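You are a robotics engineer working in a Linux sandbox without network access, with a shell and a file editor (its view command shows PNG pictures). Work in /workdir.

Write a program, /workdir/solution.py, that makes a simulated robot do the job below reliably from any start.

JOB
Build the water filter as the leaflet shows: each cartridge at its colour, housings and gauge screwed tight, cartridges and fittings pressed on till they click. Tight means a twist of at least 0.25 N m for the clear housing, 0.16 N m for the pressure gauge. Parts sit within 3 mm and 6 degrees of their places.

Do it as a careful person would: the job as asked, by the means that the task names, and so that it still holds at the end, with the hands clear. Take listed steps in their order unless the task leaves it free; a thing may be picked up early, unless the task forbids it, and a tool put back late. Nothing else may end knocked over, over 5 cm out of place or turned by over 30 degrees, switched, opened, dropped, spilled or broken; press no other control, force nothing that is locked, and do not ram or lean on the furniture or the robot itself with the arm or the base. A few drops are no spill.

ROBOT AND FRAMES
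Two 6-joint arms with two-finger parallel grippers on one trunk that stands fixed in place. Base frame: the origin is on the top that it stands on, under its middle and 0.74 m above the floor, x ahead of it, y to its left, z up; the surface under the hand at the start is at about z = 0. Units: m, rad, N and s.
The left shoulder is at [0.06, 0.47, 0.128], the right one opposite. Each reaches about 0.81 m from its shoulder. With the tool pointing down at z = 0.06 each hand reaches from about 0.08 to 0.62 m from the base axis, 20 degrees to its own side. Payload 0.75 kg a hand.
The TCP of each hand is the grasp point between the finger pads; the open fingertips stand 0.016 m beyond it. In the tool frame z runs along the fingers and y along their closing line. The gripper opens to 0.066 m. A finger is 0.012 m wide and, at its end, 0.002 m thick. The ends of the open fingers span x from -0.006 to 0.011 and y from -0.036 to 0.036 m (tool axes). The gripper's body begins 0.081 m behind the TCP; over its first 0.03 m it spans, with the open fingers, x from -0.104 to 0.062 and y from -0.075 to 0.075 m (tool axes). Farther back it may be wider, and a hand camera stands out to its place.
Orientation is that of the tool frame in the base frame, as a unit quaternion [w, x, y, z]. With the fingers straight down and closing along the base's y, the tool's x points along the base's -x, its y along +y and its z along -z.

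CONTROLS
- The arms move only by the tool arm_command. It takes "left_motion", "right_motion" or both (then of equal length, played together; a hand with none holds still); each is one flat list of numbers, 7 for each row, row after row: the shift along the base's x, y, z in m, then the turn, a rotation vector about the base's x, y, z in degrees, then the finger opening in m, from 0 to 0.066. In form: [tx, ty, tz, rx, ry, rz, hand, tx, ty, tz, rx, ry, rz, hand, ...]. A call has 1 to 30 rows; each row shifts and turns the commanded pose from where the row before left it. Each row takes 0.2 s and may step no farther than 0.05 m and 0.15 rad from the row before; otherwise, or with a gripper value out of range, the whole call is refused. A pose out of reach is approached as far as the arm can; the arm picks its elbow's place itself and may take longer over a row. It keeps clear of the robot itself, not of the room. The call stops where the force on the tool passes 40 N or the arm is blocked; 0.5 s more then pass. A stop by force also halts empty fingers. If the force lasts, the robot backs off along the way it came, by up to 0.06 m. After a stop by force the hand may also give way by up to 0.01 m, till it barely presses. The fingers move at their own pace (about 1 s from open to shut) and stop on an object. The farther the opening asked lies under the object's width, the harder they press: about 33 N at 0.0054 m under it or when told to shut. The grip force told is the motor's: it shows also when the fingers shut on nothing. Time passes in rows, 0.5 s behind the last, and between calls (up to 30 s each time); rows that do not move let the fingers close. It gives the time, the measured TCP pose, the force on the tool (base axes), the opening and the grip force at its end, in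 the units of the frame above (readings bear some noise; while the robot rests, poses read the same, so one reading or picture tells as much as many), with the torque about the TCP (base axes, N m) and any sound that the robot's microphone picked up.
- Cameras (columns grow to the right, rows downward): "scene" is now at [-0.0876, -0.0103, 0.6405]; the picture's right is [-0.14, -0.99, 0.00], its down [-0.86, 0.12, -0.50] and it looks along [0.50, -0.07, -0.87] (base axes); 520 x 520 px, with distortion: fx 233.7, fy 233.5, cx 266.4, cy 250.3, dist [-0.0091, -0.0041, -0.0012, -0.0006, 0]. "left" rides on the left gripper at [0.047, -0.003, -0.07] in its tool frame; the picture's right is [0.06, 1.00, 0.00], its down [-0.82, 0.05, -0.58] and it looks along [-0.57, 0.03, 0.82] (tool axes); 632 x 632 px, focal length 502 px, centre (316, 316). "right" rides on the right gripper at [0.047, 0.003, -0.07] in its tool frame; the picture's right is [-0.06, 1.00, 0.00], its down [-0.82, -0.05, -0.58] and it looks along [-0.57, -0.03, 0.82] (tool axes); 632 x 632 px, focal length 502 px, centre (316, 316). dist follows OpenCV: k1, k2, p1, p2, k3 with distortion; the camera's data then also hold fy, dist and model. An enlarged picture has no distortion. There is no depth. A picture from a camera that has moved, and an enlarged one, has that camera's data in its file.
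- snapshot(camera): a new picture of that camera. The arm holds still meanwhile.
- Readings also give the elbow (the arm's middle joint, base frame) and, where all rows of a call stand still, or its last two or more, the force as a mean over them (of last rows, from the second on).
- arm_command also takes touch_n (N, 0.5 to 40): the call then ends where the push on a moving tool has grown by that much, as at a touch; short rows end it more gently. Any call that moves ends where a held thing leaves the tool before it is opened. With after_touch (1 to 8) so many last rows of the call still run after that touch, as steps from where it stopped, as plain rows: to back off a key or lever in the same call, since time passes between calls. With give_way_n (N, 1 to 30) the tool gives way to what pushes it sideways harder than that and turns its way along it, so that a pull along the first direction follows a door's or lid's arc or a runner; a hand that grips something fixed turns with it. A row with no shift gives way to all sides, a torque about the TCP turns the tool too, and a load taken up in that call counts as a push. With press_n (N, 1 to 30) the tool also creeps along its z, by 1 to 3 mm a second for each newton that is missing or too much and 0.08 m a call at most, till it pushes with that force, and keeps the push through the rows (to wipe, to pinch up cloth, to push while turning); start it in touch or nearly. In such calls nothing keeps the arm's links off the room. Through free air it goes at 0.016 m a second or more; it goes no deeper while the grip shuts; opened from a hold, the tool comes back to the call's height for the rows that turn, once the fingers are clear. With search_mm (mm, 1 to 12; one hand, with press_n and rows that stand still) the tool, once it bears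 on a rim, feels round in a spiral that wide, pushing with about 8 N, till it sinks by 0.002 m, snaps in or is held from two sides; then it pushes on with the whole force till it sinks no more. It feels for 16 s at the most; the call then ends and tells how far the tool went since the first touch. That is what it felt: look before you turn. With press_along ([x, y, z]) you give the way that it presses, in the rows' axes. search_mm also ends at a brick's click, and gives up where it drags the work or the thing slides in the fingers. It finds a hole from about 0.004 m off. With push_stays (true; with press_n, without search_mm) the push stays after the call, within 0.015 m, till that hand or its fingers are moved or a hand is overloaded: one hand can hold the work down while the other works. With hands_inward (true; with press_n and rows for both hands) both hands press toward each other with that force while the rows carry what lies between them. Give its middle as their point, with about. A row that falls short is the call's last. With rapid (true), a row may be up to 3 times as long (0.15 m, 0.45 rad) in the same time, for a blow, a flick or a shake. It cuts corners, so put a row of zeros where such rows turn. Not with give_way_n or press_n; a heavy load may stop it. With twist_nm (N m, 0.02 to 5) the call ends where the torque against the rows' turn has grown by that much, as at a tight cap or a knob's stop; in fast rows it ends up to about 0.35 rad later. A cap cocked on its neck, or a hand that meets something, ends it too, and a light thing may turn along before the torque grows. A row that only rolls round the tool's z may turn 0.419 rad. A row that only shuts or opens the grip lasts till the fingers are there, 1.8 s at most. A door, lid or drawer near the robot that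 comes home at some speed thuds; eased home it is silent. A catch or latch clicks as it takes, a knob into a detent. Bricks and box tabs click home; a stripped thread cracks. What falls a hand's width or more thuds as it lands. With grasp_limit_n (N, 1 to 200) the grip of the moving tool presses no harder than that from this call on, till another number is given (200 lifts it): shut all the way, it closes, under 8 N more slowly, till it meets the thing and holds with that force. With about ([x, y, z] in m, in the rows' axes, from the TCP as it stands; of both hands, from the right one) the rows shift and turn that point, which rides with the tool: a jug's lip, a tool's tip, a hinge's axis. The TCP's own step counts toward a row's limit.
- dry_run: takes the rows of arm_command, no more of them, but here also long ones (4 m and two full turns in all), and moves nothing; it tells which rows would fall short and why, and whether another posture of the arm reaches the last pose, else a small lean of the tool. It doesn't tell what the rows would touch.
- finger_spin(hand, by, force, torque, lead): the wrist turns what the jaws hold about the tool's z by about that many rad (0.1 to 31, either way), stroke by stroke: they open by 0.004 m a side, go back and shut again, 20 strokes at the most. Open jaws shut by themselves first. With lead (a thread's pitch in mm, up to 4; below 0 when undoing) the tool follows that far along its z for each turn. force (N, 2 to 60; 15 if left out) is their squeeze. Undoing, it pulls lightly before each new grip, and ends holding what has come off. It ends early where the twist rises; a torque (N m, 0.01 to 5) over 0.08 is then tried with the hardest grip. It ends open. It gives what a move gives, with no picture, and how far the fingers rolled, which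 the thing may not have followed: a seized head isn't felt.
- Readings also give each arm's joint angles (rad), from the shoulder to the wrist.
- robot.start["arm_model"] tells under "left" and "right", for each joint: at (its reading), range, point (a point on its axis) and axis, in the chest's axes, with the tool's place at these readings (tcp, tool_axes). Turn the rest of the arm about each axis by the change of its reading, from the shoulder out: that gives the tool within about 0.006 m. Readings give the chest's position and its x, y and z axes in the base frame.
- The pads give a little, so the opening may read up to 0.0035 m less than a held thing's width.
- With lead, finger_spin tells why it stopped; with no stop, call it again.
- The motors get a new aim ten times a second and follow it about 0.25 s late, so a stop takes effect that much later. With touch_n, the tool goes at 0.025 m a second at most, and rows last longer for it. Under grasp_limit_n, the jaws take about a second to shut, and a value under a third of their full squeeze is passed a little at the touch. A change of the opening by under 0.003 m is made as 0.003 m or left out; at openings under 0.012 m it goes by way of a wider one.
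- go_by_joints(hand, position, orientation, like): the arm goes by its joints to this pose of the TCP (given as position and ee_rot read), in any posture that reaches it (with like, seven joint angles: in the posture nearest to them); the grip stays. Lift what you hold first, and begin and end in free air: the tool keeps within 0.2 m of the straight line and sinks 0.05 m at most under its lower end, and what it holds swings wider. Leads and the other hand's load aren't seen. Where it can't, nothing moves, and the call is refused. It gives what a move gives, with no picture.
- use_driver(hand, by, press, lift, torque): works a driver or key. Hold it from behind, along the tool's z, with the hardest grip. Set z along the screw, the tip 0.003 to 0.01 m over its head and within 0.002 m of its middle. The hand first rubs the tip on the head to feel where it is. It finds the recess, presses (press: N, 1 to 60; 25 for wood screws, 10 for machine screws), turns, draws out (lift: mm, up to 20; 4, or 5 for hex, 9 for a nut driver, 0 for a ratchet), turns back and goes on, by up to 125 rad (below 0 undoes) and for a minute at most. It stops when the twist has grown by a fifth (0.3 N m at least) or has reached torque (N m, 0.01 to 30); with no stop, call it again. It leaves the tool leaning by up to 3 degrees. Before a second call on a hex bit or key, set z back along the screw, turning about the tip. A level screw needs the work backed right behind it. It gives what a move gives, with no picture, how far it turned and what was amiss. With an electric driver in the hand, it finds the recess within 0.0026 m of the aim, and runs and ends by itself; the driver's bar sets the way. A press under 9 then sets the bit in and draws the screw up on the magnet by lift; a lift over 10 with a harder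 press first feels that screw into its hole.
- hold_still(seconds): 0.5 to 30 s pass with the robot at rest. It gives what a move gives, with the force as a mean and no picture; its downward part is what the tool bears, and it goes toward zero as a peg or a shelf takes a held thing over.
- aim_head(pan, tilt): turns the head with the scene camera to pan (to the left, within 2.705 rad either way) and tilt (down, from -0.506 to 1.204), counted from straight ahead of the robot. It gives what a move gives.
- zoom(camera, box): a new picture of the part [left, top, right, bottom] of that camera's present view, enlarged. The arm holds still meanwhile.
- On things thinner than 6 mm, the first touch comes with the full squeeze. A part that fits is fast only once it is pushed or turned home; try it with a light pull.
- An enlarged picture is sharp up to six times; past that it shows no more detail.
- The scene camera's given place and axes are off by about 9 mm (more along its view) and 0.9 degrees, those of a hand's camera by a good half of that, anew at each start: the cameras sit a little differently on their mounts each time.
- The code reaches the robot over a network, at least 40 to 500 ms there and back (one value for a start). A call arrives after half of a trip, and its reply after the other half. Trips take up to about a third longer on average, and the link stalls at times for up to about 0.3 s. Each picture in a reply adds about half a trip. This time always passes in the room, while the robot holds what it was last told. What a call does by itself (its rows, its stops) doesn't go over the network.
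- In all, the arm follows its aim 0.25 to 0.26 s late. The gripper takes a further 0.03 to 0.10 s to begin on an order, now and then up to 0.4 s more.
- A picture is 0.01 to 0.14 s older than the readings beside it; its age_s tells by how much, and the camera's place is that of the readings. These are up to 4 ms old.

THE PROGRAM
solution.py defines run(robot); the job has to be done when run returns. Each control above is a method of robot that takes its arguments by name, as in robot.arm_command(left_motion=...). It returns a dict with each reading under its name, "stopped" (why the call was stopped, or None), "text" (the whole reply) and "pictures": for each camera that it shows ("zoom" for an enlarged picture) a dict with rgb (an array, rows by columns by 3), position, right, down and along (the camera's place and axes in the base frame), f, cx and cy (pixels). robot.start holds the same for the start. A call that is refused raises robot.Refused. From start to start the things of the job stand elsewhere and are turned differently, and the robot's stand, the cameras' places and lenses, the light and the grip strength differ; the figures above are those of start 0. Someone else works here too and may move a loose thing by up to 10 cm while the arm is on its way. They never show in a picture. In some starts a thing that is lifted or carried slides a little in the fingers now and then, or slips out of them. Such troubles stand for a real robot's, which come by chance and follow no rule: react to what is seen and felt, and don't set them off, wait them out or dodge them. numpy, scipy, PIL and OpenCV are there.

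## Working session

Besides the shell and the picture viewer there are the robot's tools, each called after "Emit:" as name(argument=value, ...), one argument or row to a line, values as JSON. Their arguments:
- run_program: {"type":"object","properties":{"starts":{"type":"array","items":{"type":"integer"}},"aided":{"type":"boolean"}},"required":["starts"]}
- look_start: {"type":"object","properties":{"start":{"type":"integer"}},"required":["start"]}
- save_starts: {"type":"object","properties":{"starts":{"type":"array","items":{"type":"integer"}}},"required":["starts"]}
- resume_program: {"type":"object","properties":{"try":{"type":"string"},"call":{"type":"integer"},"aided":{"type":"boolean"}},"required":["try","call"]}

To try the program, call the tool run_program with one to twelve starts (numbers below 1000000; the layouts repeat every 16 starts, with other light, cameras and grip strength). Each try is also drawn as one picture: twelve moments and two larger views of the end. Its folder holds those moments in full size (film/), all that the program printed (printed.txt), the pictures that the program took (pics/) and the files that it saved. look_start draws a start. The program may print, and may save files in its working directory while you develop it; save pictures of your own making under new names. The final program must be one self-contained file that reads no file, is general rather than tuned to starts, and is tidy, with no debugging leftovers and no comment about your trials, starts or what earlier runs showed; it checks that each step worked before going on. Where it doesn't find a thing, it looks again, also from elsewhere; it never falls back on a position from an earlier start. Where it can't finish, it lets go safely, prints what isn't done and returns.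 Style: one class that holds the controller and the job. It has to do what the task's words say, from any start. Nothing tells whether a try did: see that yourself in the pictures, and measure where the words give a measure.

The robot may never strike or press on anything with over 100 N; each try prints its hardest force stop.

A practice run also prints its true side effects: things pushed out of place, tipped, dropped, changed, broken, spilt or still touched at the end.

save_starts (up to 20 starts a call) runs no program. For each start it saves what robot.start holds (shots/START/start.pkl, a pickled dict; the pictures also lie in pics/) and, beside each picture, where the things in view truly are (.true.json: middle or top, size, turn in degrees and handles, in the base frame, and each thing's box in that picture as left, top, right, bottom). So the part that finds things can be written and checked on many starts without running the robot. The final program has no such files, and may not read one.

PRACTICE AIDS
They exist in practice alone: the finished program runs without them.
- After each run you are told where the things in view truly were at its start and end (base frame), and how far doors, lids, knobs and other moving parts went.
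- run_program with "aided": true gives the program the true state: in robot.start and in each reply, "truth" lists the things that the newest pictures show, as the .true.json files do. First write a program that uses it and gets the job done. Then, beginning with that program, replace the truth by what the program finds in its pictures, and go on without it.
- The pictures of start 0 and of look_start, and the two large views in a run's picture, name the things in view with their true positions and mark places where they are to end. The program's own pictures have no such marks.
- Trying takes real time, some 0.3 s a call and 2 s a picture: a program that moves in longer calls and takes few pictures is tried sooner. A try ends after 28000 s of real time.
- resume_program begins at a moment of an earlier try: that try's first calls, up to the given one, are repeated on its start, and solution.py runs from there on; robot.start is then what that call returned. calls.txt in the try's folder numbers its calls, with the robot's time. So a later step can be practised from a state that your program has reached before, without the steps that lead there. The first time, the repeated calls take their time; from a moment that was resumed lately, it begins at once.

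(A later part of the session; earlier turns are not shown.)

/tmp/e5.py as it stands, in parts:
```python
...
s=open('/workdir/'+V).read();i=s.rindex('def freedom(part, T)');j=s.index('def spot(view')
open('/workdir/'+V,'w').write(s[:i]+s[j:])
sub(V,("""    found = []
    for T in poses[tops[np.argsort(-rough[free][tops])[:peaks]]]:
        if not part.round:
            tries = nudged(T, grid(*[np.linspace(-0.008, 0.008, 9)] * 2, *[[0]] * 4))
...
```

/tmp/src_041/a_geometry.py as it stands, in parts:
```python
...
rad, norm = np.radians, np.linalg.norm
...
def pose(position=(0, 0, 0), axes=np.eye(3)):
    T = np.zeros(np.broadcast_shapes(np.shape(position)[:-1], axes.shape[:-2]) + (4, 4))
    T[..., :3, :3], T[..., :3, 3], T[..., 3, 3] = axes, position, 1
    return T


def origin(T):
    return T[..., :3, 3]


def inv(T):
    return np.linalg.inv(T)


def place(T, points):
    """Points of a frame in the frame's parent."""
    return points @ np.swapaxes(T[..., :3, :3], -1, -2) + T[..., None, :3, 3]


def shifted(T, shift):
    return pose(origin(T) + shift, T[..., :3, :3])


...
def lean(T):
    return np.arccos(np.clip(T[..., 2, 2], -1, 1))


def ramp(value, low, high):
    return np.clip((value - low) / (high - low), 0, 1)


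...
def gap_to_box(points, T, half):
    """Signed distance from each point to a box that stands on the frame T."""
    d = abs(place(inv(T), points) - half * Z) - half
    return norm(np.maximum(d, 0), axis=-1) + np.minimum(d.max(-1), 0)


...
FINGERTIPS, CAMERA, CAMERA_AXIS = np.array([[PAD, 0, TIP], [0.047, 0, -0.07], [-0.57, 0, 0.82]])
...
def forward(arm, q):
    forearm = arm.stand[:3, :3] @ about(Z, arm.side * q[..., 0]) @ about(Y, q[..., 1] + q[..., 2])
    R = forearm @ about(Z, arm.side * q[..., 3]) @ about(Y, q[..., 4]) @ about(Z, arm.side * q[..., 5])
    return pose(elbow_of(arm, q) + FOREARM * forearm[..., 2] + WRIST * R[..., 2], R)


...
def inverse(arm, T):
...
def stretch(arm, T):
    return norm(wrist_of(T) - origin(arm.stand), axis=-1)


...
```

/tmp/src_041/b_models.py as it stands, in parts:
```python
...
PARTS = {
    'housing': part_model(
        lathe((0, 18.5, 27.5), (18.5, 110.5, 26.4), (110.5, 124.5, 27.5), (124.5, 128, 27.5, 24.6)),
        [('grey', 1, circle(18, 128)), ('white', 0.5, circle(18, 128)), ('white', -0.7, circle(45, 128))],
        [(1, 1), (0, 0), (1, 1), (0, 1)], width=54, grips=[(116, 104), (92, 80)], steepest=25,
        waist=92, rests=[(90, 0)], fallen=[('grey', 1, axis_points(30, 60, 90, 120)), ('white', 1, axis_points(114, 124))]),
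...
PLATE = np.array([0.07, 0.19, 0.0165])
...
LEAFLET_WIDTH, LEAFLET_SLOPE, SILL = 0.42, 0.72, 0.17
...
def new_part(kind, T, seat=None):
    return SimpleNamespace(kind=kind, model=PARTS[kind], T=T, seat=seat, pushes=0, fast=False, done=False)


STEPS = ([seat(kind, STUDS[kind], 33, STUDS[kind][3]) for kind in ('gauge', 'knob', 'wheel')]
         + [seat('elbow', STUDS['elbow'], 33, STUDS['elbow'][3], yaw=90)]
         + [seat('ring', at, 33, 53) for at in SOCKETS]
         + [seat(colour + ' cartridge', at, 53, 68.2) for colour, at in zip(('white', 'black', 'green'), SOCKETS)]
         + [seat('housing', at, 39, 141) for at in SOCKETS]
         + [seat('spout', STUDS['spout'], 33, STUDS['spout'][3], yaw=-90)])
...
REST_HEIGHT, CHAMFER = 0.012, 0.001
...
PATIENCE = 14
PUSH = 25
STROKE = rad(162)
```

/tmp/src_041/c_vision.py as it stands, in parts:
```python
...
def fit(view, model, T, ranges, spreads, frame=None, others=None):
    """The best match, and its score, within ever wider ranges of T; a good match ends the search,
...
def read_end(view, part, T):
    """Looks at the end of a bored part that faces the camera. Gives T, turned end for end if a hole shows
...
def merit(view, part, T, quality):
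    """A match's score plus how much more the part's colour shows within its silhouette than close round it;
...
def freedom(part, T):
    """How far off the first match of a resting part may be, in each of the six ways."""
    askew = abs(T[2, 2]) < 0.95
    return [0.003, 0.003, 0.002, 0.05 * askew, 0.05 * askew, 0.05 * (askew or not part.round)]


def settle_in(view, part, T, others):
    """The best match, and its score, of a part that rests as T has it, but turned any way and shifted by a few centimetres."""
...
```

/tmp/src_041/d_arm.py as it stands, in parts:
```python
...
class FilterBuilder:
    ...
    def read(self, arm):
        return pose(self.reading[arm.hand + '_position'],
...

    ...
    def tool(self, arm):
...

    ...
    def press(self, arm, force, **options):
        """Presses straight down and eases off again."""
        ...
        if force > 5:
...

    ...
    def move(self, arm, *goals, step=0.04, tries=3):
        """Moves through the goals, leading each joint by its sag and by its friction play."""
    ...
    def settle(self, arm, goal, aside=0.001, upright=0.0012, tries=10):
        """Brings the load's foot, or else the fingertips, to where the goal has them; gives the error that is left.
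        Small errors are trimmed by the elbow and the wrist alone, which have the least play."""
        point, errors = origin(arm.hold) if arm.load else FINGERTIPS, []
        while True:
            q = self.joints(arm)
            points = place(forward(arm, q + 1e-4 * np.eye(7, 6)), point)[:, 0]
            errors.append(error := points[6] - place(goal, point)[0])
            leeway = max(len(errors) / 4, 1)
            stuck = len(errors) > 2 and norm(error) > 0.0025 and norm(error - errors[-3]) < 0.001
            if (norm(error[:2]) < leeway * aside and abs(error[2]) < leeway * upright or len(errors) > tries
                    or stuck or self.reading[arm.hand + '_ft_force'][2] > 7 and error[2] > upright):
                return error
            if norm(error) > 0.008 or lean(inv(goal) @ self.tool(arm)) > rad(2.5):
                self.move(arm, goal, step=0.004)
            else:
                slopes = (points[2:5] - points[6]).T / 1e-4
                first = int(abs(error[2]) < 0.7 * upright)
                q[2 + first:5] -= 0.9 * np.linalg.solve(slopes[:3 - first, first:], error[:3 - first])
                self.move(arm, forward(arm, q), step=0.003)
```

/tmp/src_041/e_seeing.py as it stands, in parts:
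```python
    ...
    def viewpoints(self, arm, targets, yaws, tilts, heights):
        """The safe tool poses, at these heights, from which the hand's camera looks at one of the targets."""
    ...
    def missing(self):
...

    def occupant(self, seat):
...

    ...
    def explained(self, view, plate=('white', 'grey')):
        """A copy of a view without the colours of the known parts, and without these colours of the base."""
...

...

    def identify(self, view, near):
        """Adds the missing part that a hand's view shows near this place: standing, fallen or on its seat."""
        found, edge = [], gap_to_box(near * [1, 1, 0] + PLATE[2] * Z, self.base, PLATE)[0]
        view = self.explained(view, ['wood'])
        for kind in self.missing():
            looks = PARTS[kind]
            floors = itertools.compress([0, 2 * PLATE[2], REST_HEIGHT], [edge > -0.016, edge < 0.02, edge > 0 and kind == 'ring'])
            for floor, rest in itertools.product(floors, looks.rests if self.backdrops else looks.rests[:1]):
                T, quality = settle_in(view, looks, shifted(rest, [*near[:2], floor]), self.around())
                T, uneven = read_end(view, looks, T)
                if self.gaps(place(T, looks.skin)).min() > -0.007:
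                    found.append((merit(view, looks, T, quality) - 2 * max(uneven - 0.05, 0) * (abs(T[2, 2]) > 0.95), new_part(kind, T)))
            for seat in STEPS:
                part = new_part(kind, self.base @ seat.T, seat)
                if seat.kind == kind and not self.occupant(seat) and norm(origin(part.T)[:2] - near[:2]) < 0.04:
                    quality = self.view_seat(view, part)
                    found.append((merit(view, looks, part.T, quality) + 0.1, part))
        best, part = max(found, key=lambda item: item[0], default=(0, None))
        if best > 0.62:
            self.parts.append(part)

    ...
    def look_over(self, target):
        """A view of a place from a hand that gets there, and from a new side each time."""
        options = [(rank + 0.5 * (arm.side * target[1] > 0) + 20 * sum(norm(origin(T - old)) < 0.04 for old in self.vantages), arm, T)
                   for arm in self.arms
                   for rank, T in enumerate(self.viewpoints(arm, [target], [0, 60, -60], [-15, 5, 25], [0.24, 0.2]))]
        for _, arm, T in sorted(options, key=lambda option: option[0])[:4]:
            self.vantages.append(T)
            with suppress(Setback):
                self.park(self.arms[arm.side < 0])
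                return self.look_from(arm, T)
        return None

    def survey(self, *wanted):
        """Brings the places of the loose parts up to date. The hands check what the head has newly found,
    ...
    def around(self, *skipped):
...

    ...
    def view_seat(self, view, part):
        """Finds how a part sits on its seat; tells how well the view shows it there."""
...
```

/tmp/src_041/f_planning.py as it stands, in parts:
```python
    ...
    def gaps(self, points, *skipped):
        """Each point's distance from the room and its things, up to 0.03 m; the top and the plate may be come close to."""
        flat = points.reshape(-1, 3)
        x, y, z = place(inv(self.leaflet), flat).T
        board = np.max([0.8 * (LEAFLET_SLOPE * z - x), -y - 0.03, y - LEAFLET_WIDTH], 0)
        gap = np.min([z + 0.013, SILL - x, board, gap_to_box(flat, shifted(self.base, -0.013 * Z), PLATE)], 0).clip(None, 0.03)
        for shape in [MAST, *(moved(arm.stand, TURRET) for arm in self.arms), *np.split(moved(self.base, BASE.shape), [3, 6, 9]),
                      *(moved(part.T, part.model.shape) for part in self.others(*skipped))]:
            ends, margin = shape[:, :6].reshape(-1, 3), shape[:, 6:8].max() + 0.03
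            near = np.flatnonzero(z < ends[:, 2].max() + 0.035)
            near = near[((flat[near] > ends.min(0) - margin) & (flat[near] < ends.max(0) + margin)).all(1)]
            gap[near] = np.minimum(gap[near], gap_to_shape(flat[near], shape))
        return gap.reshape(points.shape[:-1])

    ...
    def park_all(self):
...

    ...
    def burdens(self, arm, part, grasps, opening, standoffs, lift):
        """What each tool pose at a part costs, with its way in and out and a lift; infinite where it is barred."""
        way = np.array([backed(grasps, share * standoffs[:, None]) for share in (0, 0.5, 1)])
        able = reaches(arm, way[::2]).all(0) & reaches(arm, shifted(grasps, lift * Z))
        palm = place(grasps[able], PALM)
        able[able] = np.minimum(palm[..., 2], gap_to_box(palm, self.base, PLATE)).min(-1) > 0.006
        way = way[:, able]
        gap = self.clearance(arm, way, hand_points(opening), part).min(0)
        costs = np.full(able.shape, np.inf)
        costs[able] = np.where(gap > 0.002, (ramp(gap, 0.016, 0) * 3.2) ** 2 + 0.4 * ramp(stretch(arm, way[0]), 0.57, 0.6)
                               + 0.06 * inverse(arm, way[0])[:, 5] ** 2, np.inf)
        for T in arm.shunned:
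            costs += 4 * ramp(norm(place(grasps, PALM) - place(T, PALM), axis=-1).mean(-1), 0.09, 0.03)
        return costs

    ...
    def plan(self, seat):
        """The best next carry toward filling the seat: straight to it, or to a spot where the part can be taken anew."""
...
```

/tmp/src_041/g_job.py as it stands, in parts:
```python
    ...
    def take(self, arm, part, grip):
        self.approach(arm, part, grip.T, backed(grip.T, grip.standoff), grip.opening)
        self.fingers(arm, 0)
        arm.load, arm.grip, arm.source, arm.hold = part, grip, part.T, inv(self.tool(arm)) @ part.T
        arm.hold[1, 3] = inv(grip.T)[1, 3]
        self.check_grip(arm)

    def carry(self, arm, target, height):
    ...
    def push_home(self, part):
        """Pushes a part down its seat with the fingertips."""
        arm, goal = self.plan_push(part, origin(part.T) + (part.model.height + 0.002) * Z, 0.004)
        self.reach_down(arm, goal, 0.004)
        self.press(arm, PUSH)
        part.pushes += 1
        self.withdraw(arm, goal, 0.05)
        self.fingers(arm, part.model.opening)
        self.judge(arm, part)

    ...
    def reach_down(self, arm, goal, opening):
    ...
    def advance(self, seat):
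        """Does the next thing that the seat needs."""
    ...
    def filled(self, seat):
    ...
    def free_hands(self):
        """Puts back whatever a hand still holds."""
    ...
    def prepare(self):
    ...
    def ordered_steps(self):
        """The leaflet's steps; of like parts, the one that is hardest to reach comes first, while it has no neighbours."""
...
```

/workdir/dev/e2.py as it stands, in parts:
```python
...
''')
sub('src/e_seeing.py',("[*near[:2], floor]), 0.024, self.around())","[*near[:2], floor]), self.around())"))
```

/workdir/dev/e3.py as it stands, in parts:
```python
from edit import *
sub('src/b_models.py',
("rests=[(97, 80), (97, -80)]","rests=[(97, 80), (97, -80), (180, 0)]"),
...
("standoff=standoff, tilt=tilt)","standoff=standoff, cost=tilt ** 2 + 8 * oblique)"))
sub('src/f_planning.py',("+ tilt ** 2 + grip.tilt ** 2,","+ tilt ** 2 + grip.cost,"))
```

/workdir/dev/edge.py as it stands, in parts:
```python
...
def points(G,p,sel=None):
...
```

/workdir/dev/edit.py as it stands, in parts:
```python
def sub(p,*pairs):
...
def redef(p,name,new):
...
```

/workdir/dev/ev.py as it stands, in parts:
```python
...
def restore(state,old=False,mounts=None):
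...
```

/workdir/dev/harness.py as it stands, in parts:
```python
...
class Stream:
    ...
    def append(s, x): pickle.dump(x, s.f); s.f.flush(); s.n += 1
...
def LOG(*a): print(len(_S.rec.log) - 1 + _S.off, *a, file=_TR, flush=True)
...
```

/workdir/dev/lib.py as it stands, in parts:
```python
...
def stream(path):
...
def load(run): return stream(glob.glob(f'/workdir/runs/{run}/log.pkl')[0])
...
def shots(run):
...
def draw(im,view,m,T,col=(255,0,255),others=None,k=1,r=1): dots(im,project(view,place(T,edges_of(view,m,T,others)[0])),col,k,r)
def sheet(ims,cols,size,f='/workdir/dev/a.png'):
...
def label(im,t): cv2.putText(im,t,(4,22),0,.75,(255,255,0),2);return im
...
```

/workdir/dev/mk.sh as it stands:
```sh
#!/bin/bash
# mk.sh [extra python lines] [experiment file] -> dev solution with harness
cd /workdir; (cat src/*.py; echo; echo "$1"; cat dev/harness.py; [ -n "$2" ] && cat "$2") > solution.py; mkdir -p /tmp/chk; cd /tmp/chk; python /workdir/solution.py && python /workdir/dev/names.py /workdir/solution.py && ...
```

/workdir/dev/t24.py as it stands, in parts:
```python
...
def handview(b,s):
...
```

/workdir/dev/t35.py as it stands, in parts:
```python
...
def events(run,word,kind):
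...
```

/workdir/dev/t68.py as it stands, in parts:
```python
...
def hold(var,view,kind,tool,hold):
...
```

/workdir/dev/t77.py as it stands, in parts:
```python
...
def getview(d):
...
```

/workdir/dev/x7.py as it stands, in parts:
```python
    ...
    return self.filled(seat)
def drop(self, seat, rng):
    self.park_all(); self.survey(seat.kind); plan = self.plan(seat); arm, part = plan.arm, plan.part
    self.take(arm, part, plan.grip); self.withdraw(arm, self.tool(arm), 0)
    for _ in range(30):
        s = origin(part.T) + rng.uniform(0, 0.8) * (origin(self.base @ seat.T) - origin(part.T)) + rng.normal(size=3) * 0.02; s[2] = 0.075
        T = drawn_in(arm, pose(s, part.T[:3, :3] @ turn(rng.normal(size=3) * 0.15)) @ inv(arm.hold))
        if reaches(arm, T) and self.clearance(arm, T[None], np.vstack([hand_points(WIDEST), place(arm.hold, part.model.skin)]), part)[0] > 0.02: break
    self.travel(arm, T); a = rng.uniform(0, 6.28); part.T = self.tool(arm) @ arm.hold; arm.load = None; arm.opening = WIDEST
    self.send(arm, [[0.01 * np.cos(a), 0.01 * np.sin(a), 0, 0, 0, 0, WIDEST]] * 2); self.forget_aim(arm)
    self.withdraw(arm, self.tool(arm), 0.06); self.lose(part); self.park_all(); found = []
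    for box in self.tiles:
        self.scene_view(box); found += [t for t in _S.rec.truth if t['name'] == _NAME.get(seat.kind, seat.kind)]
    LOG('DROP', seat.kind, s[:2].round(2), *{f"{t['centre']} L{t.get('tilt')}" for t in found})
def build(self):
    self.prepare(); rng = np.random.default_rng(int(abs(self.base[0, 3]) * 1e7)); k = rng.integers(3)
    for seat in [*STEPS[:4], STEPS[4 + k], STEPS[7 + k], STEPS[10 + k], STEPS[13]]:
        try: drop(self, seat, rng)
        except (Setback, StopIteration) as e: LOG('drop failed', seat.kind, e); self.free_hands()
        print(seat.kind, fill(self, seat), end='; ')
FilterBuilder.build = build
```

```bash
cd /workdir/dev; cat > e4.py <<'E'
from edit import *
sub('src/d_arm.py',
("""        gap = np.min([z + 0.013, SILL - x, board, gap_to_box(flat, shifted(self.base, -0.013 * Z), PLATE)], 0).clip(None, 0.03)
""","""        plate = gap_to_box(flat, self.base, PLATE) + 0.013 * ramp(z - 2 * PLATE[2], -0.002, 0)
        gap = np.min([z + 0.013, SILL - x, board, plate], 0).clip(None, 0.03)
"""),
("""            if norm(error) > 0.008 or lean(inv(goal) @ self.tool(arm)) > rad(2.5):
                self.move(arm, goal, step=0.004)
            else:
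                slopes = (points[2:5] - points[6]).T / 1e-4
                first = int(abs(error[2]) < 0.7 * upright)
                q[2 + first:5] -= 0.9 * np.linalg.solve(slopes[:3 - first, first:], error[:3 - first])
                self.move(arm, forward(arm, q), step=0.003)
""","""            slopes, first = (points[2:5] - points[6]).T / 1e-4, int(abs(error[2]) < 0.7 * upright)
            trim = 0.9 * np.linalg.solve(slopes[:3 - first, first:], error[:3 - first])
            if norm(error) > 0.008 or norm(trim) > rad(4) or lean(inv(goal) @ self.tool(arm)) > rad(2.5):
                self.move(arm, goal, step=0.004)
            else:
                q[2 + first:5] -= trim
                self.move(arm, forward(arm, q), step=0.003)
"""))
sub('src/f_planning.py',
("""        costs = np.full(able.shape, np.inf)
        costs[able] = np.where(gap > 0.002, (ramp(gap, 0.016, 0) * 3.2) ** 2 + 0.4 * ramp(stretch(arm, way[0]), 0.57, 0.6)
                               + 0.06 * inverse(arm, way[0])[:, 5] ** 2, np.inf)
""","""        costs, q = np.full(able.shape, np.inf), inverse(arm, way[0])
        posture = 0.4 * ramp(stretch(arm, way[0]), 0.57, 0.6) + 3 * ramp(q[:, 4], rad(35), rad(15)) + 0.06 * q[:, 5] ** 2
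        costs[able] = np.where(gap > 0.002, (ramp(gap, 0.016, 0) * 3.2) ** 2 + posture, np.inf)
"""))
sub('src/g_job.py',("""        self.reach_down(arm, goal, 0.004)
        self.press(arm, PUSH)""","""        self.reach_down(arm, goal, 0.004)
        self.press(arm, FINGERTIP_PUSH)"""))
sub('src/b_models.py',("PUSH = 25\n","PUSH, FINGERTIP_PUSH = 25, 30\n"))
redef('src/e_seeing.py','identify','''
    def candidates(self, view, near):
        """The ways, with their merits, in which a hand's view may show a missing part near this place:
        standing, fallen or on its seat."""
        edge = gap_to_box(near * [1, 1, 0] + PLATE[2] * Z, self.base, PLATE)[0]
        beside, upon = self.explained(view, ['wood', 'odd']), self.explained(view, ['wood'])
        for kind in self.missing():
            looks = PARTS[kind]
            floors = itertools.compress([(0, beside), (2 * PLATE[2], upon), (REST_HEIGHT, beside)],
                                        [edge > -0.016, edge < 0.02, edge > 0 and kind == 'ring'])
            for (floor, sight), rest in itertools.product(floors, looks.rests if self.backdrops else looks.rests[:1]):
                T, quality = settle_in(sight, looks, shifted(rest, [*near[:2], floor]), self.around())
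                T, uneven = read_end(sight, looks, T)
                if self.gaps(place(T, looks.skin)).min() > -0.007:
                    yield merit(sight, looks, T, quality) - 2 * max(uneven - 0.05, 0) * (abs(T[2, 2]) > 0.95), new_part(kind, T)
            for seat in STEPS:
                part = new_part(kind, self.base @ seat.T, seat)
                if seat.kind == kind and not self.occupant(seat) and norm(origin(part.T)[:2] - near[:2]) < 0.04:
                    quality = self.view_seat(upon, part)
                    yield merit(upon, looks, part.T, quality) + 0.1, part

    def identify(self, view, near):
        """Adds the missing part that a hand's view shows near this place; a second view decides between ways to lie."""
        found = [(worth, part) for worth, part in self.candidates(view, near) if worth > 0.62]
        if not found:
            return
        worths, parts = zip(*found)
        if np.ptp([lean(part.T) for part in parts]) > rad(10) and (view := self.look_over(near + 0.01 * Z)):
            for part in parts:
                spreads = freedom(part.model, part.T)
                again = fit(view, part.model, part.T, [[0.005, 0.005, 0, 0, 0, 4 * spreads[5]]], spreads, others=self.around())
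                worths = worths + merit(view, part.model, *again) * np.array([other is part for other in parts])
        self.parts.append(parts[np.argmax(worths)])
''')
sub('src/e_seeing.py',("""        found = [(worth, part) for worth, part in self.candidates(view, near) if worth > 0.62]
        if not found:
            return
        worths, parts = zip(*found)
        if np.ptp([lean(part.T) for part in parts]) > rad(10) and (view := self.look_over(near + 0.01 * Z)):
            for part in parts:
                spreads = freedom(part.model, part.T)
                again = fit(view, part.model, part.T, [[0.005, 0.005, 0, 0, 0, 4 * spreads[5]]], spreads, others=self.around())
                worths = worths + merit(view, part.model, *again) * np.array([other is part for other in parts])
        self.parts.append(parts[np.argmax(worths)])
""","""        def second_opinion(part):
            spreads = freedom(part.model, part.T)
            again = fit(other, part.model, part.T, [[0.005, 0.005, 0, 0, 0, 4 * spreads[5]]], spreads, others=self.around())
            return merit(other, part.model, *again)

        found = [(worth, part) for worth, part in self.candidates(view, near) if worth > 0.62]
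        if found and np.ptp([lean(part.T) for _, part in found]) > rad(10) and (other := self.look_over(near + 0.01 * Z)):
            found = [(worth + second_opinion(part), part) for worth, part in found]
        if found:
            self.parts.append(max(found, key=lambda item: item[0])[1])
"""))
E
python e4.py; cat > t85.py <<'E'
from ev import *
for run in sorted(glob.glob('/workdir/runs/041_*'))[int(sys.argv[1])::2]:
    run=run.split('/')[-1];S={s.i:s for s in shots(run)};EV=stream(f'/workdir/runs/{run}/events.pkl');seen=set()
    for n,(name,i,pi,state) in enumerate(EV):
        if name!='identify' or i not in S or i in seen or i<150: continue
        seen.add(i);b=restore(state);s=S[i]
        if b.missing()!=['knob'] or s.h=='scene': continue
        t=[t for t in s.truth if t['name']=='blue knob']
        nxt=[e for e in EV[n:n+6] if e[0]=='locate']
        if not t or not nxt: continue
        t=t[0];B=pose([min((.265,.315,.365),key=lambda x:abs(x-b.B0[0,3])),min((0,-.05),key=lambda y:abs(y-b.B0[1,3])),0]);c=place(b.B0@inv(B),np.array(t['centre']))[0]
        arm,v=handview(b,s);_,v2=handview(restore(nxt[0][3]),S[nxt[0][1]]);b.backdrops=[1]
        C=[(w,p) for w,p in b.candidates(v,c*[1,1,0])];b.look_over=lambda t:v2;k=len(b.parts);b.identify(v,c*[1,1,0])
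        print(run[-3:],i,'true',t['tilt'],'off%.0f'%np.degrees(np.arctan2(norm((origin(v.T)-c)[:2]),(origin(v.T)-c)[2])),*['L%.0f:%.2f'%(np.degrees(lean(p.T)),w) for w,p in C],'=>',['%.0f'%np.degrees(lean(p.T)) for p in b.parts[k:]])
E
(python t85.py 0 > /tmp/o1 2>&1 & python t85.py 1 > /tmp/o2 2>&1; wait); cat /tmp/o1 /tmp/o2
```

```text
Traceback (most recent call last):
  File "/workdir/dev/t85.py", line 13, in <module>
    C=[(w,p) for w,p in b.candidates(v,c*[1,1,0])];b.look_over=lambda t:v2;k=len(b.parts);b.identify(v,c*[1,1,0])
                        ^^^^^^^^^^^^
AttributeError: 'FilterBuilder' object has no attribute 'candidates'
Traceback (most recent call last):
  File "/workdir/dev/t85.py", line 13, in <module>
    C=[(w,p) for w,p in b.candidates(v,c*[1,1,0])];b.look_over=lambda t:v2;k=len(b.parts);b.identify(v,c*[1,1,0])
                        ^^^^^^^^^^^^
AttributeError: 'FilterBuilder' object has no attribute 'candidates'Traceback (most recent call last):
  File "/workdir/dev/e4.py", line 2, in <module>
    sub('src/d_arm.py',
    ~~~^^^^^^^^^^^^^^^^
    ("""        gap = np.min([z + 0.013, SILL - x, board, gap_to_box(flat, shifted(self.base, -0.013 * Z), PLATE)], 0).clip(None, 0.03)
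    ^^^^^^^^^^^^^^^^^^^^^^^^^^^^^^^^^^^^^^^^^^^^^^^^^^^^^^^^^^^^^^^^^^^^^^^^^^^^^^^^^^^^^^^^^^^^^^^^^^^^^^^^^^^^^^^^^^^^^^^^^^^^^^^^^^^
    ...<16 lines>...
                    self.move(arm, forward(arm, q), step=0.003)
                    ^^^^^^^^^^^^^^^^^^^^^^^^^^^^^^^^^^^^^^^^^^^
    """))
    ^^^^^
  File "/workdir/dev/edit.py", line 4, in sub
    assert s.count(a)==1,(p,a,s.count(a))
           ^^^^^^^^^^^^^
AssertionError: ('/workdir/src/d_arm.py', '        gap = np.min([z + 0.013, SILL - x, board, gap_to_box(flat, shifted(self.base, -0.013 * Z), PLATE)], 0).clip(None, 0.03)\n', 0)
```

```bash
cd /workdir/dev; python - <<'E'
s=open('e4.py').read()
s=s.replace("sub('src/d_arm.py',\n(\"\"\"        gap = np.min","sub('src/f_planning.py',\n(\"\"\"        gap = np.min").replace('''0.03)
"""),
("""            if norm(error) > 0.008 or lean''','''0.03)
"""))
sub('src/d_arm.py',("""            if norm(error) > 0.008 or lean''')
open('e4.py','w').write(s)
E
python e4.py; (python t85.py 0 > /tmp/o1 2>&1 & python t85.py 1 > /tmp/o2 2>&1; wait); cat /tmp/o1 /tmp/o2
```

```text
162 192 true 180 off20 L0:1.02 L68:1.33 L91:1.20 L180:1.70 => ['180']
162 224 true 180 off64 L0:-0.21 L65:1.39 L89:1.35 L180:1.48 => ['180']
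162 252 true 67 off19 L0:1.03 L69:1.62 L86:1.45 L0:0.75 => ['69']
162 276 true 0 off64 L0:0.00 L66:0.00 L90:0.00 L0:0.00 => []
162 280 true 0 off19 L0:1.75 L65:1.53 L90:1.22 L0:1.52 => ['0']
164 206 true 180 off8 L180:1.52 L66:1.24 L90:0.00 L180:1.62 => ['180']
164 235 true 90 off20 L180:0.52 L66:1.23 L87:1.49 L0:0.61 => ['87']
164 262 true 0 off65 L0:1.51 L113:1.15 L89:1.12 L0:0.68 => ['113']
167 199 true 180 off20 L180:1.40 L66:1.26 L93:1.19 L180:1.71 => ['180']
167 223 true 90 off19 L0:0.74 L69:1.26 L89:1.44 L0:0.66 => ['89']
167 247 true 0 off64 L0:0.00 L66:0.00 L90:0.00 L0:0.00 => []
167 251 true 0 off19 L0:1.69 L64:1.49 L92:1.37 L0:1.42 => ['0']
169 211 true 180 off20 L180:1.45 L66:1.27 L90:1.12 L180:1.68 => ['180']
169 243 true 90 off20 L0:0.57 L69:1.47 L86:1.43 L0:0.23 => ['86']
169 269 true 0 off44 L0:1.73 L66:1.62 L89:1.33 L0:1.31 => ['0']
163 201 true 90 off21 L0:0.81 L114:1.01 L92:1.68 L0:0.64 => ['92']
163 228 true 90 off19 L180:0.77 L67:1.60 L88:1.54 L0:0.45 => ['67']
163 241 true 68 off20 L0:1.21 L67:1.77 L89:1.53 L0:1.01 => ['67']
163 276 true 67 off19 L0:0.64 L66:1.69 L89:1.56 L0:0.59 => ['66']
163 302 true 0 off20 L0:1.73 L66:1.52 L87:1.27 L0:1.47 => ['0']
165 199 true 180 off20 L180:1.46 L67:1.22 L89:1.14 L180:1.70 => ['180']
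165 227 true 90 off21 L0:0.86 L65:1.23 L91:1.52 L0:-0.19 => ['91']
165 251 true 0 off64 L0:1.38 L113:1.08 L92:1.35 L0:0.79 => ['0']
168 201 true 180 off20 L180:1.34 L68:1.35 L90:1.18 L180:1.73 => ['180']
168 227 true 90 off20 L0:1.09 L64:1.66 L89:1.60 L0:0.86 => ['89']
168 254 true 0 off44 L0:1.59 L66:1.66 L90:1.16 L0:1.18 => ['0']
168 279 true 67 off20 L0:1.28 L67:1.75 L88:1.43 L0:0.82 => ['67']
168 309 true 0 off44 L0:1.68 L66:1.71 L90:1.20 L0:1.13 => ['0']
168 335 true 68 off20 L0:-0.32 L65:1.46 L89:1.27 L0:0.77 => ['65']
168 361 true 0 off44 L0:1.69 L67:1.70 L91:1.19 L0:1.33 => ['0']
168 388 true 67 off23 L0:1.18 L68:1.61 L87:1.50 L0:0.85 => ['68']
168 413 true 0 off23 L0:1.76 L65:1.53 L92:1.32 L0:1.44 => ['0']
170 193 true 67 off21 L0:1.49 L66:1.71 L88:1.59 L0:1.19 => ['66']
170 226 true 0 off20 L0:1.74 L65:1.51 L90:1.22 L0:1.47 => ['0']
```

```bash
cd /workdir/dev; cat > e5.py <<'E'
from edit import *
sub('src/e_seeing.py',
("""        \"\"\"A view of a place from a hand that gets there, and from a new side each time.\"\"\"
        options = [(rank + 0.5 * (arm.side * target[1] > 0) + 20 * sum(norm(origin(T - old)) < 0.04 for old in self.vantages), arm, T)
                   for arm in self.arms
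                   for rank, T in enumerate(self.viewpoints(arm, [target], [0, 60, -60], [-15, 5, 25], [0.24, 0.2]))]
""","""        \"\"\"A steep view of a place from a hand that gets there, and from a new side each time.\"\"\"
        options = [(0.1 * rank + 10 * T[2, :3] @ CAMERA_AXIS + 0.5 * (arm.side * target[1] > 0)
                    + 20 * sum(norm(origin(T - old)) < 0.05 for old in self.vantages), arm, T)
                   for arm in self.arms
                   for rank, T in enumerate(self.viewpoints(arm, [target], [0, 70, -70], [-15, 5, 25], [0.24, 0.2]))]
"""),
("[[0.005, 0.005, 0, 0, 0, 4 * spreads[5]]], spreads, others=self.around())","[[0.01, 0.01, 0, 0, 0, 4 * spreads[5]]], spreads, others=self.around())"))
sub('src/g_job.py',("""        arm.hold[1, 3] = inv(grip.T)[1, 3]
""","""        arm.hold[1, 3] = inv(grip.T)[1, 3]
        self.vantages = []
"""))
E
python e5.py; (python t85.py 0 > /tmp/o1 2>&1 & python t85.py 1 > /tmp/o2 2>&1; wait); cat /tmp/o1 /tmp/o2 | awk '{t=$4; r=$NF; gsub(/[^0-9]/,"",r); if (r=="" || (r-t)^2>100) print}'; cat > t86.py <<'E'
from ev import *
# plan costs before/after on recorded states
out=[]
for run in sorted(glob.glob('/workdir/runs/041_*'))[int(sys.argv[1])::2]:
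    St=pickle.load(open(run+'/states.pkl','rb'));kinds={int(l.split()[0]):l.split('== ')[1].split(' t')[0] for l in open(run+'/trace.txt') if ' == ' in l};o=run[-3:]
    done=set()
    for k,st in St.items():
        b=restore(st);seat=next((s for s in b.ordered_steps() if not b.filled(s)),None)
        if seat is None or b.occupant(seat) or id(seat) in done or b.missing(): continue
        done.add(id(seat))
        try: p=b.plan(seat);o+=f" {seat.kind[:2]}{p.arm.hand[0]}{p.cost:.1f}{'' if p.seat else 'R'}"
        except Setback as e: o+=f' {seat.kind[:2]}FAIL'
    print(o,flush=True)
E
(SRC=/tmp/src_041 python t86.py 0 > /tmp/o1 2>&1 & python t86.py 0 > /tmp/o2 2>&1; wait);  paste -d'\n' /tmp/o1 /tmp/o2
```

```text
162 276 true 0 off64 L0:0.00 L66:0.00 L90:0.00 L0:0.00 => []
167 247 true 0 off64 L0:0.00 L66:0.00 L90:0.00 L0:0.00 => []
163 228 true 90 off19 L180:0.77 L67:1.60 L88:1.54 L0:0.45 => ['67']
162 gal0.0 whl0.0 ell0.9 rir3.1 rir3.1 ril3.6 whl0.0 bll0.0 grl1.2 hor1.0 hor0.0 hor3.0R spr1.5
162 gal0.0 whl0.0 ell0.9 rir3.1 rir3.1 ril3.6 whl0.0 bll0.0 grl1.2 hor1.0 hor0.0 hor3.0R spr1.5
164 gal0.0 whl0.3 ell3.7 rir3.6 rir3.6 rir5.6 whl0.3 bll3.0R grl3.0R hor4.5R hor1.0 hor0.0 spr1.6
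164 gal0.0 whl0.3 ell3.7 rir3.6 rir3.6 rir5.6 whl0.3 bll3.0R grl3.0R hor4.5R hor1.0 hor0.0 spr1.6
167 gal0.0 whl0.0 elr3.8R rir3.1 ril3.4 rir3.5 whl0.0 bll0.3 grl3.0R hor2.3 hol2.5 hor0.3 spr1.4
167 gal0.0 whl0.0 elr3.8R rir3.1 ril3.4 rir3.5 whl0.0 bll0.3 grl3.0R hor2.3 hol2.5 hor0.3 spr1.4
169 gal0.0 whr0.0 ell0.6 rir3.5 rir3.4 rir5.4 whl0.3 blr0.0 grl3.0R hor4.5R hor1.0 hor0.0 spr9.1R
169 gal0.0 whr0.0 ell0.6 rir3.5 rir3.4 rir5.4 whl0.3 blr0.0 grl3.0R hor4.5R hor1.0 hor0.0 spr9.1R
```

```bash
cd /workdir; python - <<'E'
s=open('dev/x7.py').read()
d=s[s.index('def drop'):s.index('def build')].replace('rng.uniform(0, 0.8)','rng.uniform(0, 0.15)').replace('s[2] = 0.075','s[2] = 0.05').replace('rng.normal(size=3) * 0.15','rng.normal(size=3) * 0.25')
open('dev/x9.py','w').write('\n'+d+'''
def build(self):
    self.prepare(); rng = np.random.default_rng(int(abs(self.base[0, 3]) * 1e7)); seat = STEPS[13]
    for _ in range(2):
        try: drop(self, seat, rng)
        except (Setback, StopIteration) as e: LOG('drop failed', seat.kind, e); break
        ok = False
        for _ in range(4):
            try:
                self.free_hands(); self.park_all(); self.survey()
                p = [p for p in self.parts if p.kind == 'spout']
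                if not p: LOG('not found'); continue
                if lean(p[0].T) < 0.3: ok = True; break
                self.advance(seat)
            except Setback: pass
        print(ok, end='; ')
        if not ok: break
FilterBuilder.build = build
''')
E
dev/mk.sh "" dev/x9.py
```

```text
1931 /workdir/solution.py
```

Emit:
run_program(
  starts=[171,172,178,181],
  aided=true,
)

```text
start 171: the program ran to its end; ended at 670 s after 251 calls; force stops 0; side effects: none; picture: runs/042_start171/film.png
truly, at the start (base frame, m): red seal ring middle [0.527, 0.011, 0.015], turned -91.0 degrees; red seal ring middle [0.525, -0.061, 0.015], turned -91.0 degrees; red seal ring middle [0.524, -0.133, 0.015], turned -91.0 degrees; white cartridge middle [0.289, 0.22, 0.044], turned -16.0 degrees; clear housing middle [0.209, -0.325, 0.064], turned -99.0 degrees; black cartridge middle [0.14, 0.141, 0.044], turned -6.0 degrees; clear housing middle [0.414, -0.325, 0.064], turned -124.0 degrees; green cartridge middle [0.429, 0.205, 0.044], turned -105.0 degrees; clear housing middle [0.524, -0.224, 0.064], turned -164.0 degrees; inlet elbow middle [0.37, 0.363, 0.018], turned -85.0 degrees; blue knob middle [0.309, -0.444, 0.014], turned 18.0 degrees; swan neck spout middle [0.166, -0.061, 0.07], turned -138.0 degrees; yellow month wheel middle [0.158, 0.356, 0.007], turned 166.0 degrees; pressure gauge middle [0.374, 0.274, 0.017], turned -60.0 degrees; filter base middle [0.365, -0.05, 0.035], turned -90.0 degrees; ring rest middle [0.525, -0.061, 0.006], turned -91.0 degrees
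truly, at the end (base frame, m): red seal ring middle [0.527, 0.011, 0.015], turned -91.0 degrees; red seal ring middle [0.525, -0.061, 0.015], turned -91.0 degrees; red seal ring middle [0.524, -0.133, 0.015], turned -91.0 degrees; white cartridge middle [0.289, 0.22, 0.044], turned -16.0 degrees; clear housing middle [0.209, -0.325, 0.064], turned -99.0 degrees; black cartridge middle [0.14, 0.141, 0.044], turned -6.0 degrees; clear housing middle [0.414, -0.325, 0.064], turned -124.0 degrees; green cartridge middle [0.429, 0.205, 0.044], turned -105.0 degrees; clear housing middle [0.524, -0.224, 0.064], turned -164.0 degrees; inlet elbow middle [0.37, 0.363, 0.018], turned -85.0 degrees; blue knob middle [0.309, -0.444, 0.014], turned 18.0 degrees; swan neck spout middle [0.304, -0.162, 0.034], turned -72.0 degrees; yellow month wheel middle [0.158, 0.356, 0.007], turned 166.0 degrees; pressure gauge middle [0.374, 0.274, 0.017], turned -60.0 degrees; foot gasket middle [0.265, -0.61, 0.014], turned -90.0 degrees; slip ring middle [0.265, -0.68, 0.016], turned -90.0 degrees
True; False; cpu 250 261 MB

start 172: the program ran to its end; ended at 501 s after 169 calls; force stops 0; side effects: none; picture: runs/042_start172/film.png
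truly, at the start (base frame, m): red seal ring middle [0.526, -0.011, 0.015], turned -93.0 degrees; red seal ring middle [0.523, -0.083, 0.015], turned -93.0 degrees; red seal ring middle [0.519, -0.155, 0.015], turned -93.0 degrees; white cartridge middle [0.357, 0.257, 0.044], turned -96.0 degrees; clear housing middle [0.229, -0.266, 0.064], turned 130.0 degrees; black cartridge middle [0.15, 0.136, 0.044], turned 47.0 degrees; clear housing middle [0.342, -0.303, 0.064], turned -97.0 degrees; green cartridge middle [0.391, 0.194, 0.044], turned -81.0 degrees; clear housing middle [0.553, -0.323, 0.064], turned 13.0 degrees; inlet elbow middle [0.151, 0.305, 0.018], turned -141.0 degrees; blue knob middle [0.318, -0.422, 0.014], turned -120.0 degrees; swan neck spout middle [0.32, -0.509, 0.07], turned -67.0 degrees; yellow month wheel middle [0.363, 0.311, 0.007], turned 11.0 degrees; pressure gauge middle [0.355, 0.397, 0.017], turned 89.0 degrees; filter base middle [0.365, -0.05, 0.035], turned -90.0 degrees; ring rest middle [0.523, -0.083, 0.006], turned -93.0 degrees
truly, at the end (base frame, m): red seal ring middle [0.526, -0.011, 0.015], turned -93.0 degrees; red seal ring middle [0.523, -0.083, 0.015], turned -93.0 degrees; red seal ring middle [0.519, -0.155, 0.015], turned -93.0 degrees; white cartridge middle [0.357, 0.257, 0.044], turned -96.0 degrees; clear housing middle [0.229, -0.266, 0.064], turned 130.0 degrees; black cartridge middle [0.15, 0.136, 0.044], turned 47.0 degrees; clear housing middle [0.342, -0.303, 0.064], turned -97.0 degrees; green cartridge middle [0.391, 0.194, 0.044], turned -81.0 degrees; clear housing middle [0.553, -0.323, 0.064], turned 13.0 degrees; inlet elbow middle [0.151, 0.305, 0.018], turned -141.0 degrees;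 blue knob middle [0.317, -0.422, 0.014], turned -120.0 degrees; swan neck spout middle [0.35, -0.398, 0.021], turned -95.0 degrees; yellow month wheel middle [0.363, 0.311, 0.007], turned 11.0 degrees; pressure gauge middle [0.355, 0.397, 0.017], turned 89.0 degrees; foot flange middle [0.355, -0.631, 0.006], turned -91.0 degrees; foot gasket middle [0.265, -0.61, 0.014], turned -90.0 degrees
False; cpu 206 260 MB

start 178: the program ran to its end; ended at 498 s after 194 calls; force stops 0; side effects: none; picture: runs/042_start178/film.png
truly, at the start (base frame, m): red seal ring middle [0.449, -0.014, 0.015], turned -78.0 degrees; red seal ring middle [0.464, -0.084, 0.015], turned -78.0 degrees; red seal ring middle [0.479, -0.155, 0.015], turned -78.0 degrees; white cartridge middle [0.213, 0.296, 0.044], turned 139.0 degrees; clear housing middle [0.116, -0.274, 0.064], turned 18.0 degrees; black cartridge middle [0.095, 0.18, 0.044], turned -46.0 degrees; clear housing middle [0.295, -0.295, 0.064], turned -19.0 degrees; green cartridge middle [0.31, 0.26, 0.044], turned -154.0 degrees; clear housing middle [0.438, -0.252, 0.064], turned 136.0 degrees; inlet elbow middle [0.394, 0.263, 0.018], turned 179.0 degrees; blue knob middle [0.375, -0.394, 0.014], turned 100.0 degrees; swan neck spout middle [0.085, -0.098, 0.07], turned 148.0 degrees; yellow month wheel middle [0.132, 0.044, 0.007], turned 42.0 degrees; pressure gauge middle [0.422, 0.429, 0.017], turned -165.0 degrees; filter base middle [0.315, 0.0, 0.035], turned -90.0 degrees; leaflet middle [0.579, 0.32, 0.133], turned -90.0 degrees
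truly, at the end (base frame, m): red seal ring middle [0.449, -0.014, 0.015], turned -78.0 degrees; red seal ring middle [0.464, -0.084, 0.015], turned -78.0 degrees; red seal ring middle [0.479, -0.155, 0.015], turned -78.0 degrees; white cartridge middle [0.213, 0.296, 0.044], turned 139.0 degrees; clear housing middle [0.116, -0.274, 0.064], turned 18.0 degrees; black cartridge middle [0.095, 0.18, 0.044], turned -46.0 degrees; clear housing middle [0.295, -0.295, 0.064], turned -19.0 degrees; green cartridge middle [0.31, 0.26, 0.044], turned -154.0 degrees; clear housing middle [0.438, -0.252, 0.064], turned 136.0 degrees; inlet elbow middle [0.394, 0.263, 0.018], turned 179.0 degrees; blue knob middle [0.375, -0.394, 0.014], turned 100.0 degrees; swan neck spout middle [0.183, -0.022, 0.011], turned -32.0 degrees; yellow month wheel middle [0.132, 0.044, 0.007], turned 42.0 degrees; pressure gauge middle [0.422, 0.429, 0.017], turned -165.0 degrees; filter base middle [0.315, 0.0, 0.035], turned -90.0 degrees; foot gasket middle [0.215, -0.56, 0.014], turned -90.0 degrees
False; cpu 156 254 MB

start 181: the program ran to its end; ended at 531 s after 177 calls; force stops 0; side effects: none; picture: runs/042_start181/film.png
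truly, at the start (base frame, m): red seal ring middle [0.491, -0.039, 0.015], turned -97.0 degrees; red seal ring middle [0.482, -0.11, 0.015], turned -97.0 degrees; red seal ring middle [0.474, -0.182, 0.015], turned -97.0 degrees; white cartridge middle [0.282, 0.247, 0.044], turned -64.0 degrees; clear housing middle [0.168, -0.224, 0.064], turned 137.0 degrees; black cartridge middle [0.148, 0.065, 0.044], turned 117.0 degrees; clear housing middle [0.145, -0.328, 0.064], turned -67.0 degrees; green cartridge middle [0.388, 0.203, 0.044], turned -13.0 degrees; clear housing middle [0.296, -0.302, 0.064], turned 119.0 degrees; inlet elbow middle [0.285, 0.335, 0.018], turned 44.0 degrees; blue knob middle [0.347, -0.445, 0.014], turned 109.0 degrees; swan neck spout middle [0.55, -0.307, 0.07], turned -6.0 degrees; yellow month wheel middle [0.165, 0.281, 0.007], turned -91.0 degrees; pressure gauge middle [0.425, 0.392, 0.017], turned -137.0 degrees; filter base middle [0.315, -0.05, 0.035], turned -90.0 degrees; ring rest middle [0.482, -0.11, 0.006], turned -97.0 degrees
truly, at the end (base frame, m): red seal ring middle [0.491, -0.039, 0.015], turned -97.0 degrees; red seal ring middle [0.482, -0.11, 0.015], turned -97.0 degrees; red seal ring middle [0.474, -0.182, 0.015], turned -97.0 degrees; white cartridge middle [0.282, 0.247, 0.044], turned -64.0 degrees; clear housing middle [0.168, -0.224, 0.064], turned 137.0 degrees; black cartridge middle [0.148, 0.065, 0.044], turned 117.0 degrees; clear housing middle [0.145, -0.328, 0.064], turned -67.0 degrees; green cartridge middle [0.388, 0.203, 0.044], turned -13.0 degrees; clear housing middle [0.296, -0.302, 0.064], turned 119.0 degrees; inlet elbow middle [0.285, 0.335, 0.018], turned 44.0 degrees;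 blue knob middle [0.347, -0.445, 0.014], turned 109.0 degrees; swan neck spout middle [0.614, -0.35, 0.011], turned -125.0 degrees; yellow month wheel middle [0.165, 0.281, 0.007], turned -91.0 degrees; pressure gauge middle [0.425, 0.392, 0.017], turned -137.0 degrees; foot gasket middle [0.215, -0.61, 0.014], turned -90.0 degrees; foot flange middle [0.305, -0.63, 0.006], turned -90.0 degrees
False; cpu 201 261 MB
```

```bash
cd /workdir; for r in 171 172 178 181; do dev/ts.sh 042_start$r 95 | cut -c1-900; done
```

```text
loc [0.1 -0.5 1.4] L0/0 dyaw-0.2 q0.62 s[0.1 0.2 0.4] 112 DROP spout [ 0.21 -0.12] [0.1, -0.096, 0.011] L96 117 examine [ 0.11 -0.09] spout ['spout [0.1 -0.2 2.0] L98/96 dyaw-0.4'] 
118 == spout t289 F[-0.0 0.0 0.0] q0.82 plan right spout at [ 0.185 -0.112] tilt0 c14.5 relay[ 0.17 -0.13] L98>98 t0 loc [0.6 0.2 0.0] L97/96 dyaw-0.1 q0.59 s[0.1 0.6 0.7] s[-0.9 -0.9 -1.8] 145 examine [ 0.2 -0.04] ['spout [-1.2 -0.9 2.6] L97/96 dyaw0.6'] 
146 == spout t351 F[-0.0 -0.0 0.0] q0.82 plan left spout at [ 0.171 -0.134] tilt45 c2.1 relay[ 0.18 -0.16] L97>0 t52 loc [-0.3 2.2 1.7] L98/96 dyaw0.4 q0.61 s[0.1 0.2 -0.7] s[-0.1 -0.3 -0.5] 172 examine [ 0.19 -0.17] spout ['spout [0.4 0.7 0.2] L0/0 dyaw2.5'] plan right spout at [ 0.178 -0.167] tilt0 c1.6 loc [0.4 -0.0 1.0] L0/0 dyaw0.8 q0.63 s[-0.4 -1.4 -1.1] 191 DROP spout [ 0.23 -0.19] [0.304, -0.162, 0.034] L71 196 examine [ 0.23 -0.21] [] 199 examine [ 0.2 -0.17] [] 202 examine [ 0.36 -0.17] [] 205 examine [ 0.26 -0.16] [] survey missing ['spout'] q-0.12 206 not found 211 examine [ 0.23 -0.21] [] 214 examine [ 0.2 -0.17] [] 217 examine [ 0.36 -0.18] [] 220 examine [ 0.26 -0.16] [] survey missing ['spout'] q-0.21 221 not found 226 examine [ 0.23 -0.21] [] 229 examine [ 0.2 -0.17] [] 232 examine [ 0.37 -0.17] [] 235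 examine [ 0.26 -0.16] [] survey missing ['spout'] q-0.15 236 not foun
100 DROP spout [ 0.31 -0.46] [0.34, -0.554, 0.016] L90 105 examine [ 0.35 -0.48] [] 108 examine [ 0.31 -0.5 ] [] survey missing ['spout'] q-0.20 109 not found 114 examine [ 0.35 -0.48] ['spout [2.2 -0.5 -2.1] L97/90 dyaw-2.0'] 
115 == spout t310 F[0.0 0.0 0.0] q0.73 plan right spout at [ 0.312 -0.48 ] tilt45 c2.1 relay[ 0.38 -0.44] L97>0 t52 loc [-0.1 -0.7 -0.8] L95/90 dyaw0.5 q0.48 s[0.2 0.3 -0.7] s[-0.0 -0.2 -0.2] 140 examine [ 0.36 -0.43] [] 143 examine [ 0.35 -0.48] [] 146 examine [ 0.27 -0.39] [] 149 examine [ 0.34 -0.37] [] survey missing ['spout'] q0.16 150 not found 155 examine [ 0.36 -0.43] [] 158 examine [ 0.35 -0.48] [] 161 examine [ 0.28 -0.38] ['spout [2.5 -3.6 -9.0] L100/98 dyaw9.1'] 
162 == spout t491 F[0.0 0.0 0.0] q0.73 plan right spout at [ 0.4 -0.371] tilt0 c17.0 relay[ 0.38 -0.42] L100>100 t0 169 SETBACK the spout is not where it was 
95 examine [ 0.09 -0.09] spout ['spout [-0.1 -0.3 1.1] L0/0 dyaw-1.1'] plan right spout at [ 0.113 -0.1 ] tilt8 c2.3 loc [0.2 -0.7 1.1] L0/0 dyaw-1.3 q0.63 s[0.9 -0.0 0.8] 113 DROP spout [ 0.14 -0.14] [0.115, -0.035, 0.011] L96 118 examine [ 0.14 -0.15] [] 121 examine [ 0.18 -0.05] [] 124 examine [ 0.18 -0.05] [] 127 examine [ 0.13 -0.05] [] 130 examine [ 0.09 -0.04] ['spout [0.8 -1.2 1.7] L97/96 dyaw-0.5'] 
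132 == spout t352 F[0.0 0.0 0.0] q0.81 plan left spout at [ 0.188 -0.056] tilt0 c14.5 relay[ 0.13 -0.05] L97>97 t0 138 SETBACK the spout is not where it was 144 examine [ 0.1 -0.03] ['spout [1.1 -5.9 3.6] L96/96 dyaw-4.2'] 
145 == spout t384 F[0.0 0.0 0.0] q0.81 plan left spout at [ 0.186 -0.065] tilt0 c14.7 relay[ 0.13 -0.05] L96>96 t0 151 SETBACK the spout is not where it was 157 examine [ 0.1 -0.03] ['spout [3.2 -2.5 2.5] L96/96 dyaw-0.6'] 
158 == spout t423 F[0.0 -0.0 0.0] q0.81 plan left spout at [ 0.19 -0.058] tilt0 c14.7 relay[ 0.13 -0.05] L96>96 t0 164 SETBACK the spout is not where it was 170 examine [ 0.1 -0.03] ['spout [0.8 0.7 -0.3] L99/96 dyaw1.8'] 
171 == spout t456 F[0.0 0.0 0.0] q0.81 plan left spout at [ 0.189 -0.052] tilt0 c14.8 relay[ 0.13 -0.05] L99>99 t0 loc [0.3 -1.4 -3.0] L98/96 dyaw-0.2 q0.21 s[-0.0 0.8 -0.9] s[-0.4 -0.0 -1.7] 
97 examine [ 0.55 -0.3 ] spout ['spout [-0.1 -0.1 0.2] L0/0 dyaw1.3'] plan right spout at [ 0.526 -0.301] tilt0 c1.4 loc [0.2 0.1 0.5] L0/0 dyaw0.5 q0.68 s[0.2 0.2 0.1] 117 DROP spout [ 0.52 -0.28] [0.614, -0.35, 0.011] L96 122 examine [ 0.54 -0.34] [] 125 examine [ 0.61 -0.3 ] [] 129 examine [0.36 0. ] [] 133 examine [ 0.35 -0.09] [] survey missing ['spout'] q-0.45 134 not found 139 examine [ 0.54 -0.34] [] 142 examine [ 0.61 -0.3 ] [] 145 examine [ 0.35 -0.09] [] survey missing ['spout'] q0.02 146 not found 151 examine [ 0.54 -0.34] [] 155 examine [ 0.61 -0.3 ] [] 159 examine [ 0.35 -0.09] [] 162 examine [ 0.36 -0. ] [] survey missing ['spout'] q0.27 163 not found 168 examine [ 0.54 -0.34] [] 172 examine [ 0.61 -0.3 ] [] 176 examine [ 0.35 -0.09] [] survey missing ['spout'] q0.20 177 not found 
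```

```bash
cd /workdir/dev; sed -e "s/\['040_start146.*149'\]/['042_start171','042_start172','042_start178','042_start181']/; s/fallen2/fallen3/" t76.py > t87.py; python t87.py; cat > t88.py <<'E'
from t77 import *
D=pickle.load(open('/tmp/fallen3.pkl','rb'));ims=[]
for d in [d for d in D if d.kind=='spout' and d.t['tilt']>0 and (d.name=='locate' or (d.run[-3:],d.i) in [('171',196),('171',205),('172',105),('172',140),('172',161),('181',122)])][:12]:
    v=getview(d);b=restore(d.state);im=v.rgb.copy()
    if d.name=='locate': draw(im,v,PARTS['spout'],b.parts[d.pi].T,r=2)
    ims.append(label(im,f"{d.run[-3:]}:{d.i} {d.t['tilt']} {d.name}"))
sheet(ims,4,340)
E
python t88.py
```

```text
Counter({('spout', 0): 9, ('spout', 71): 5, ('spout', 96): 3, ('spout', 90): 2, ('spout', 98): 2})
```

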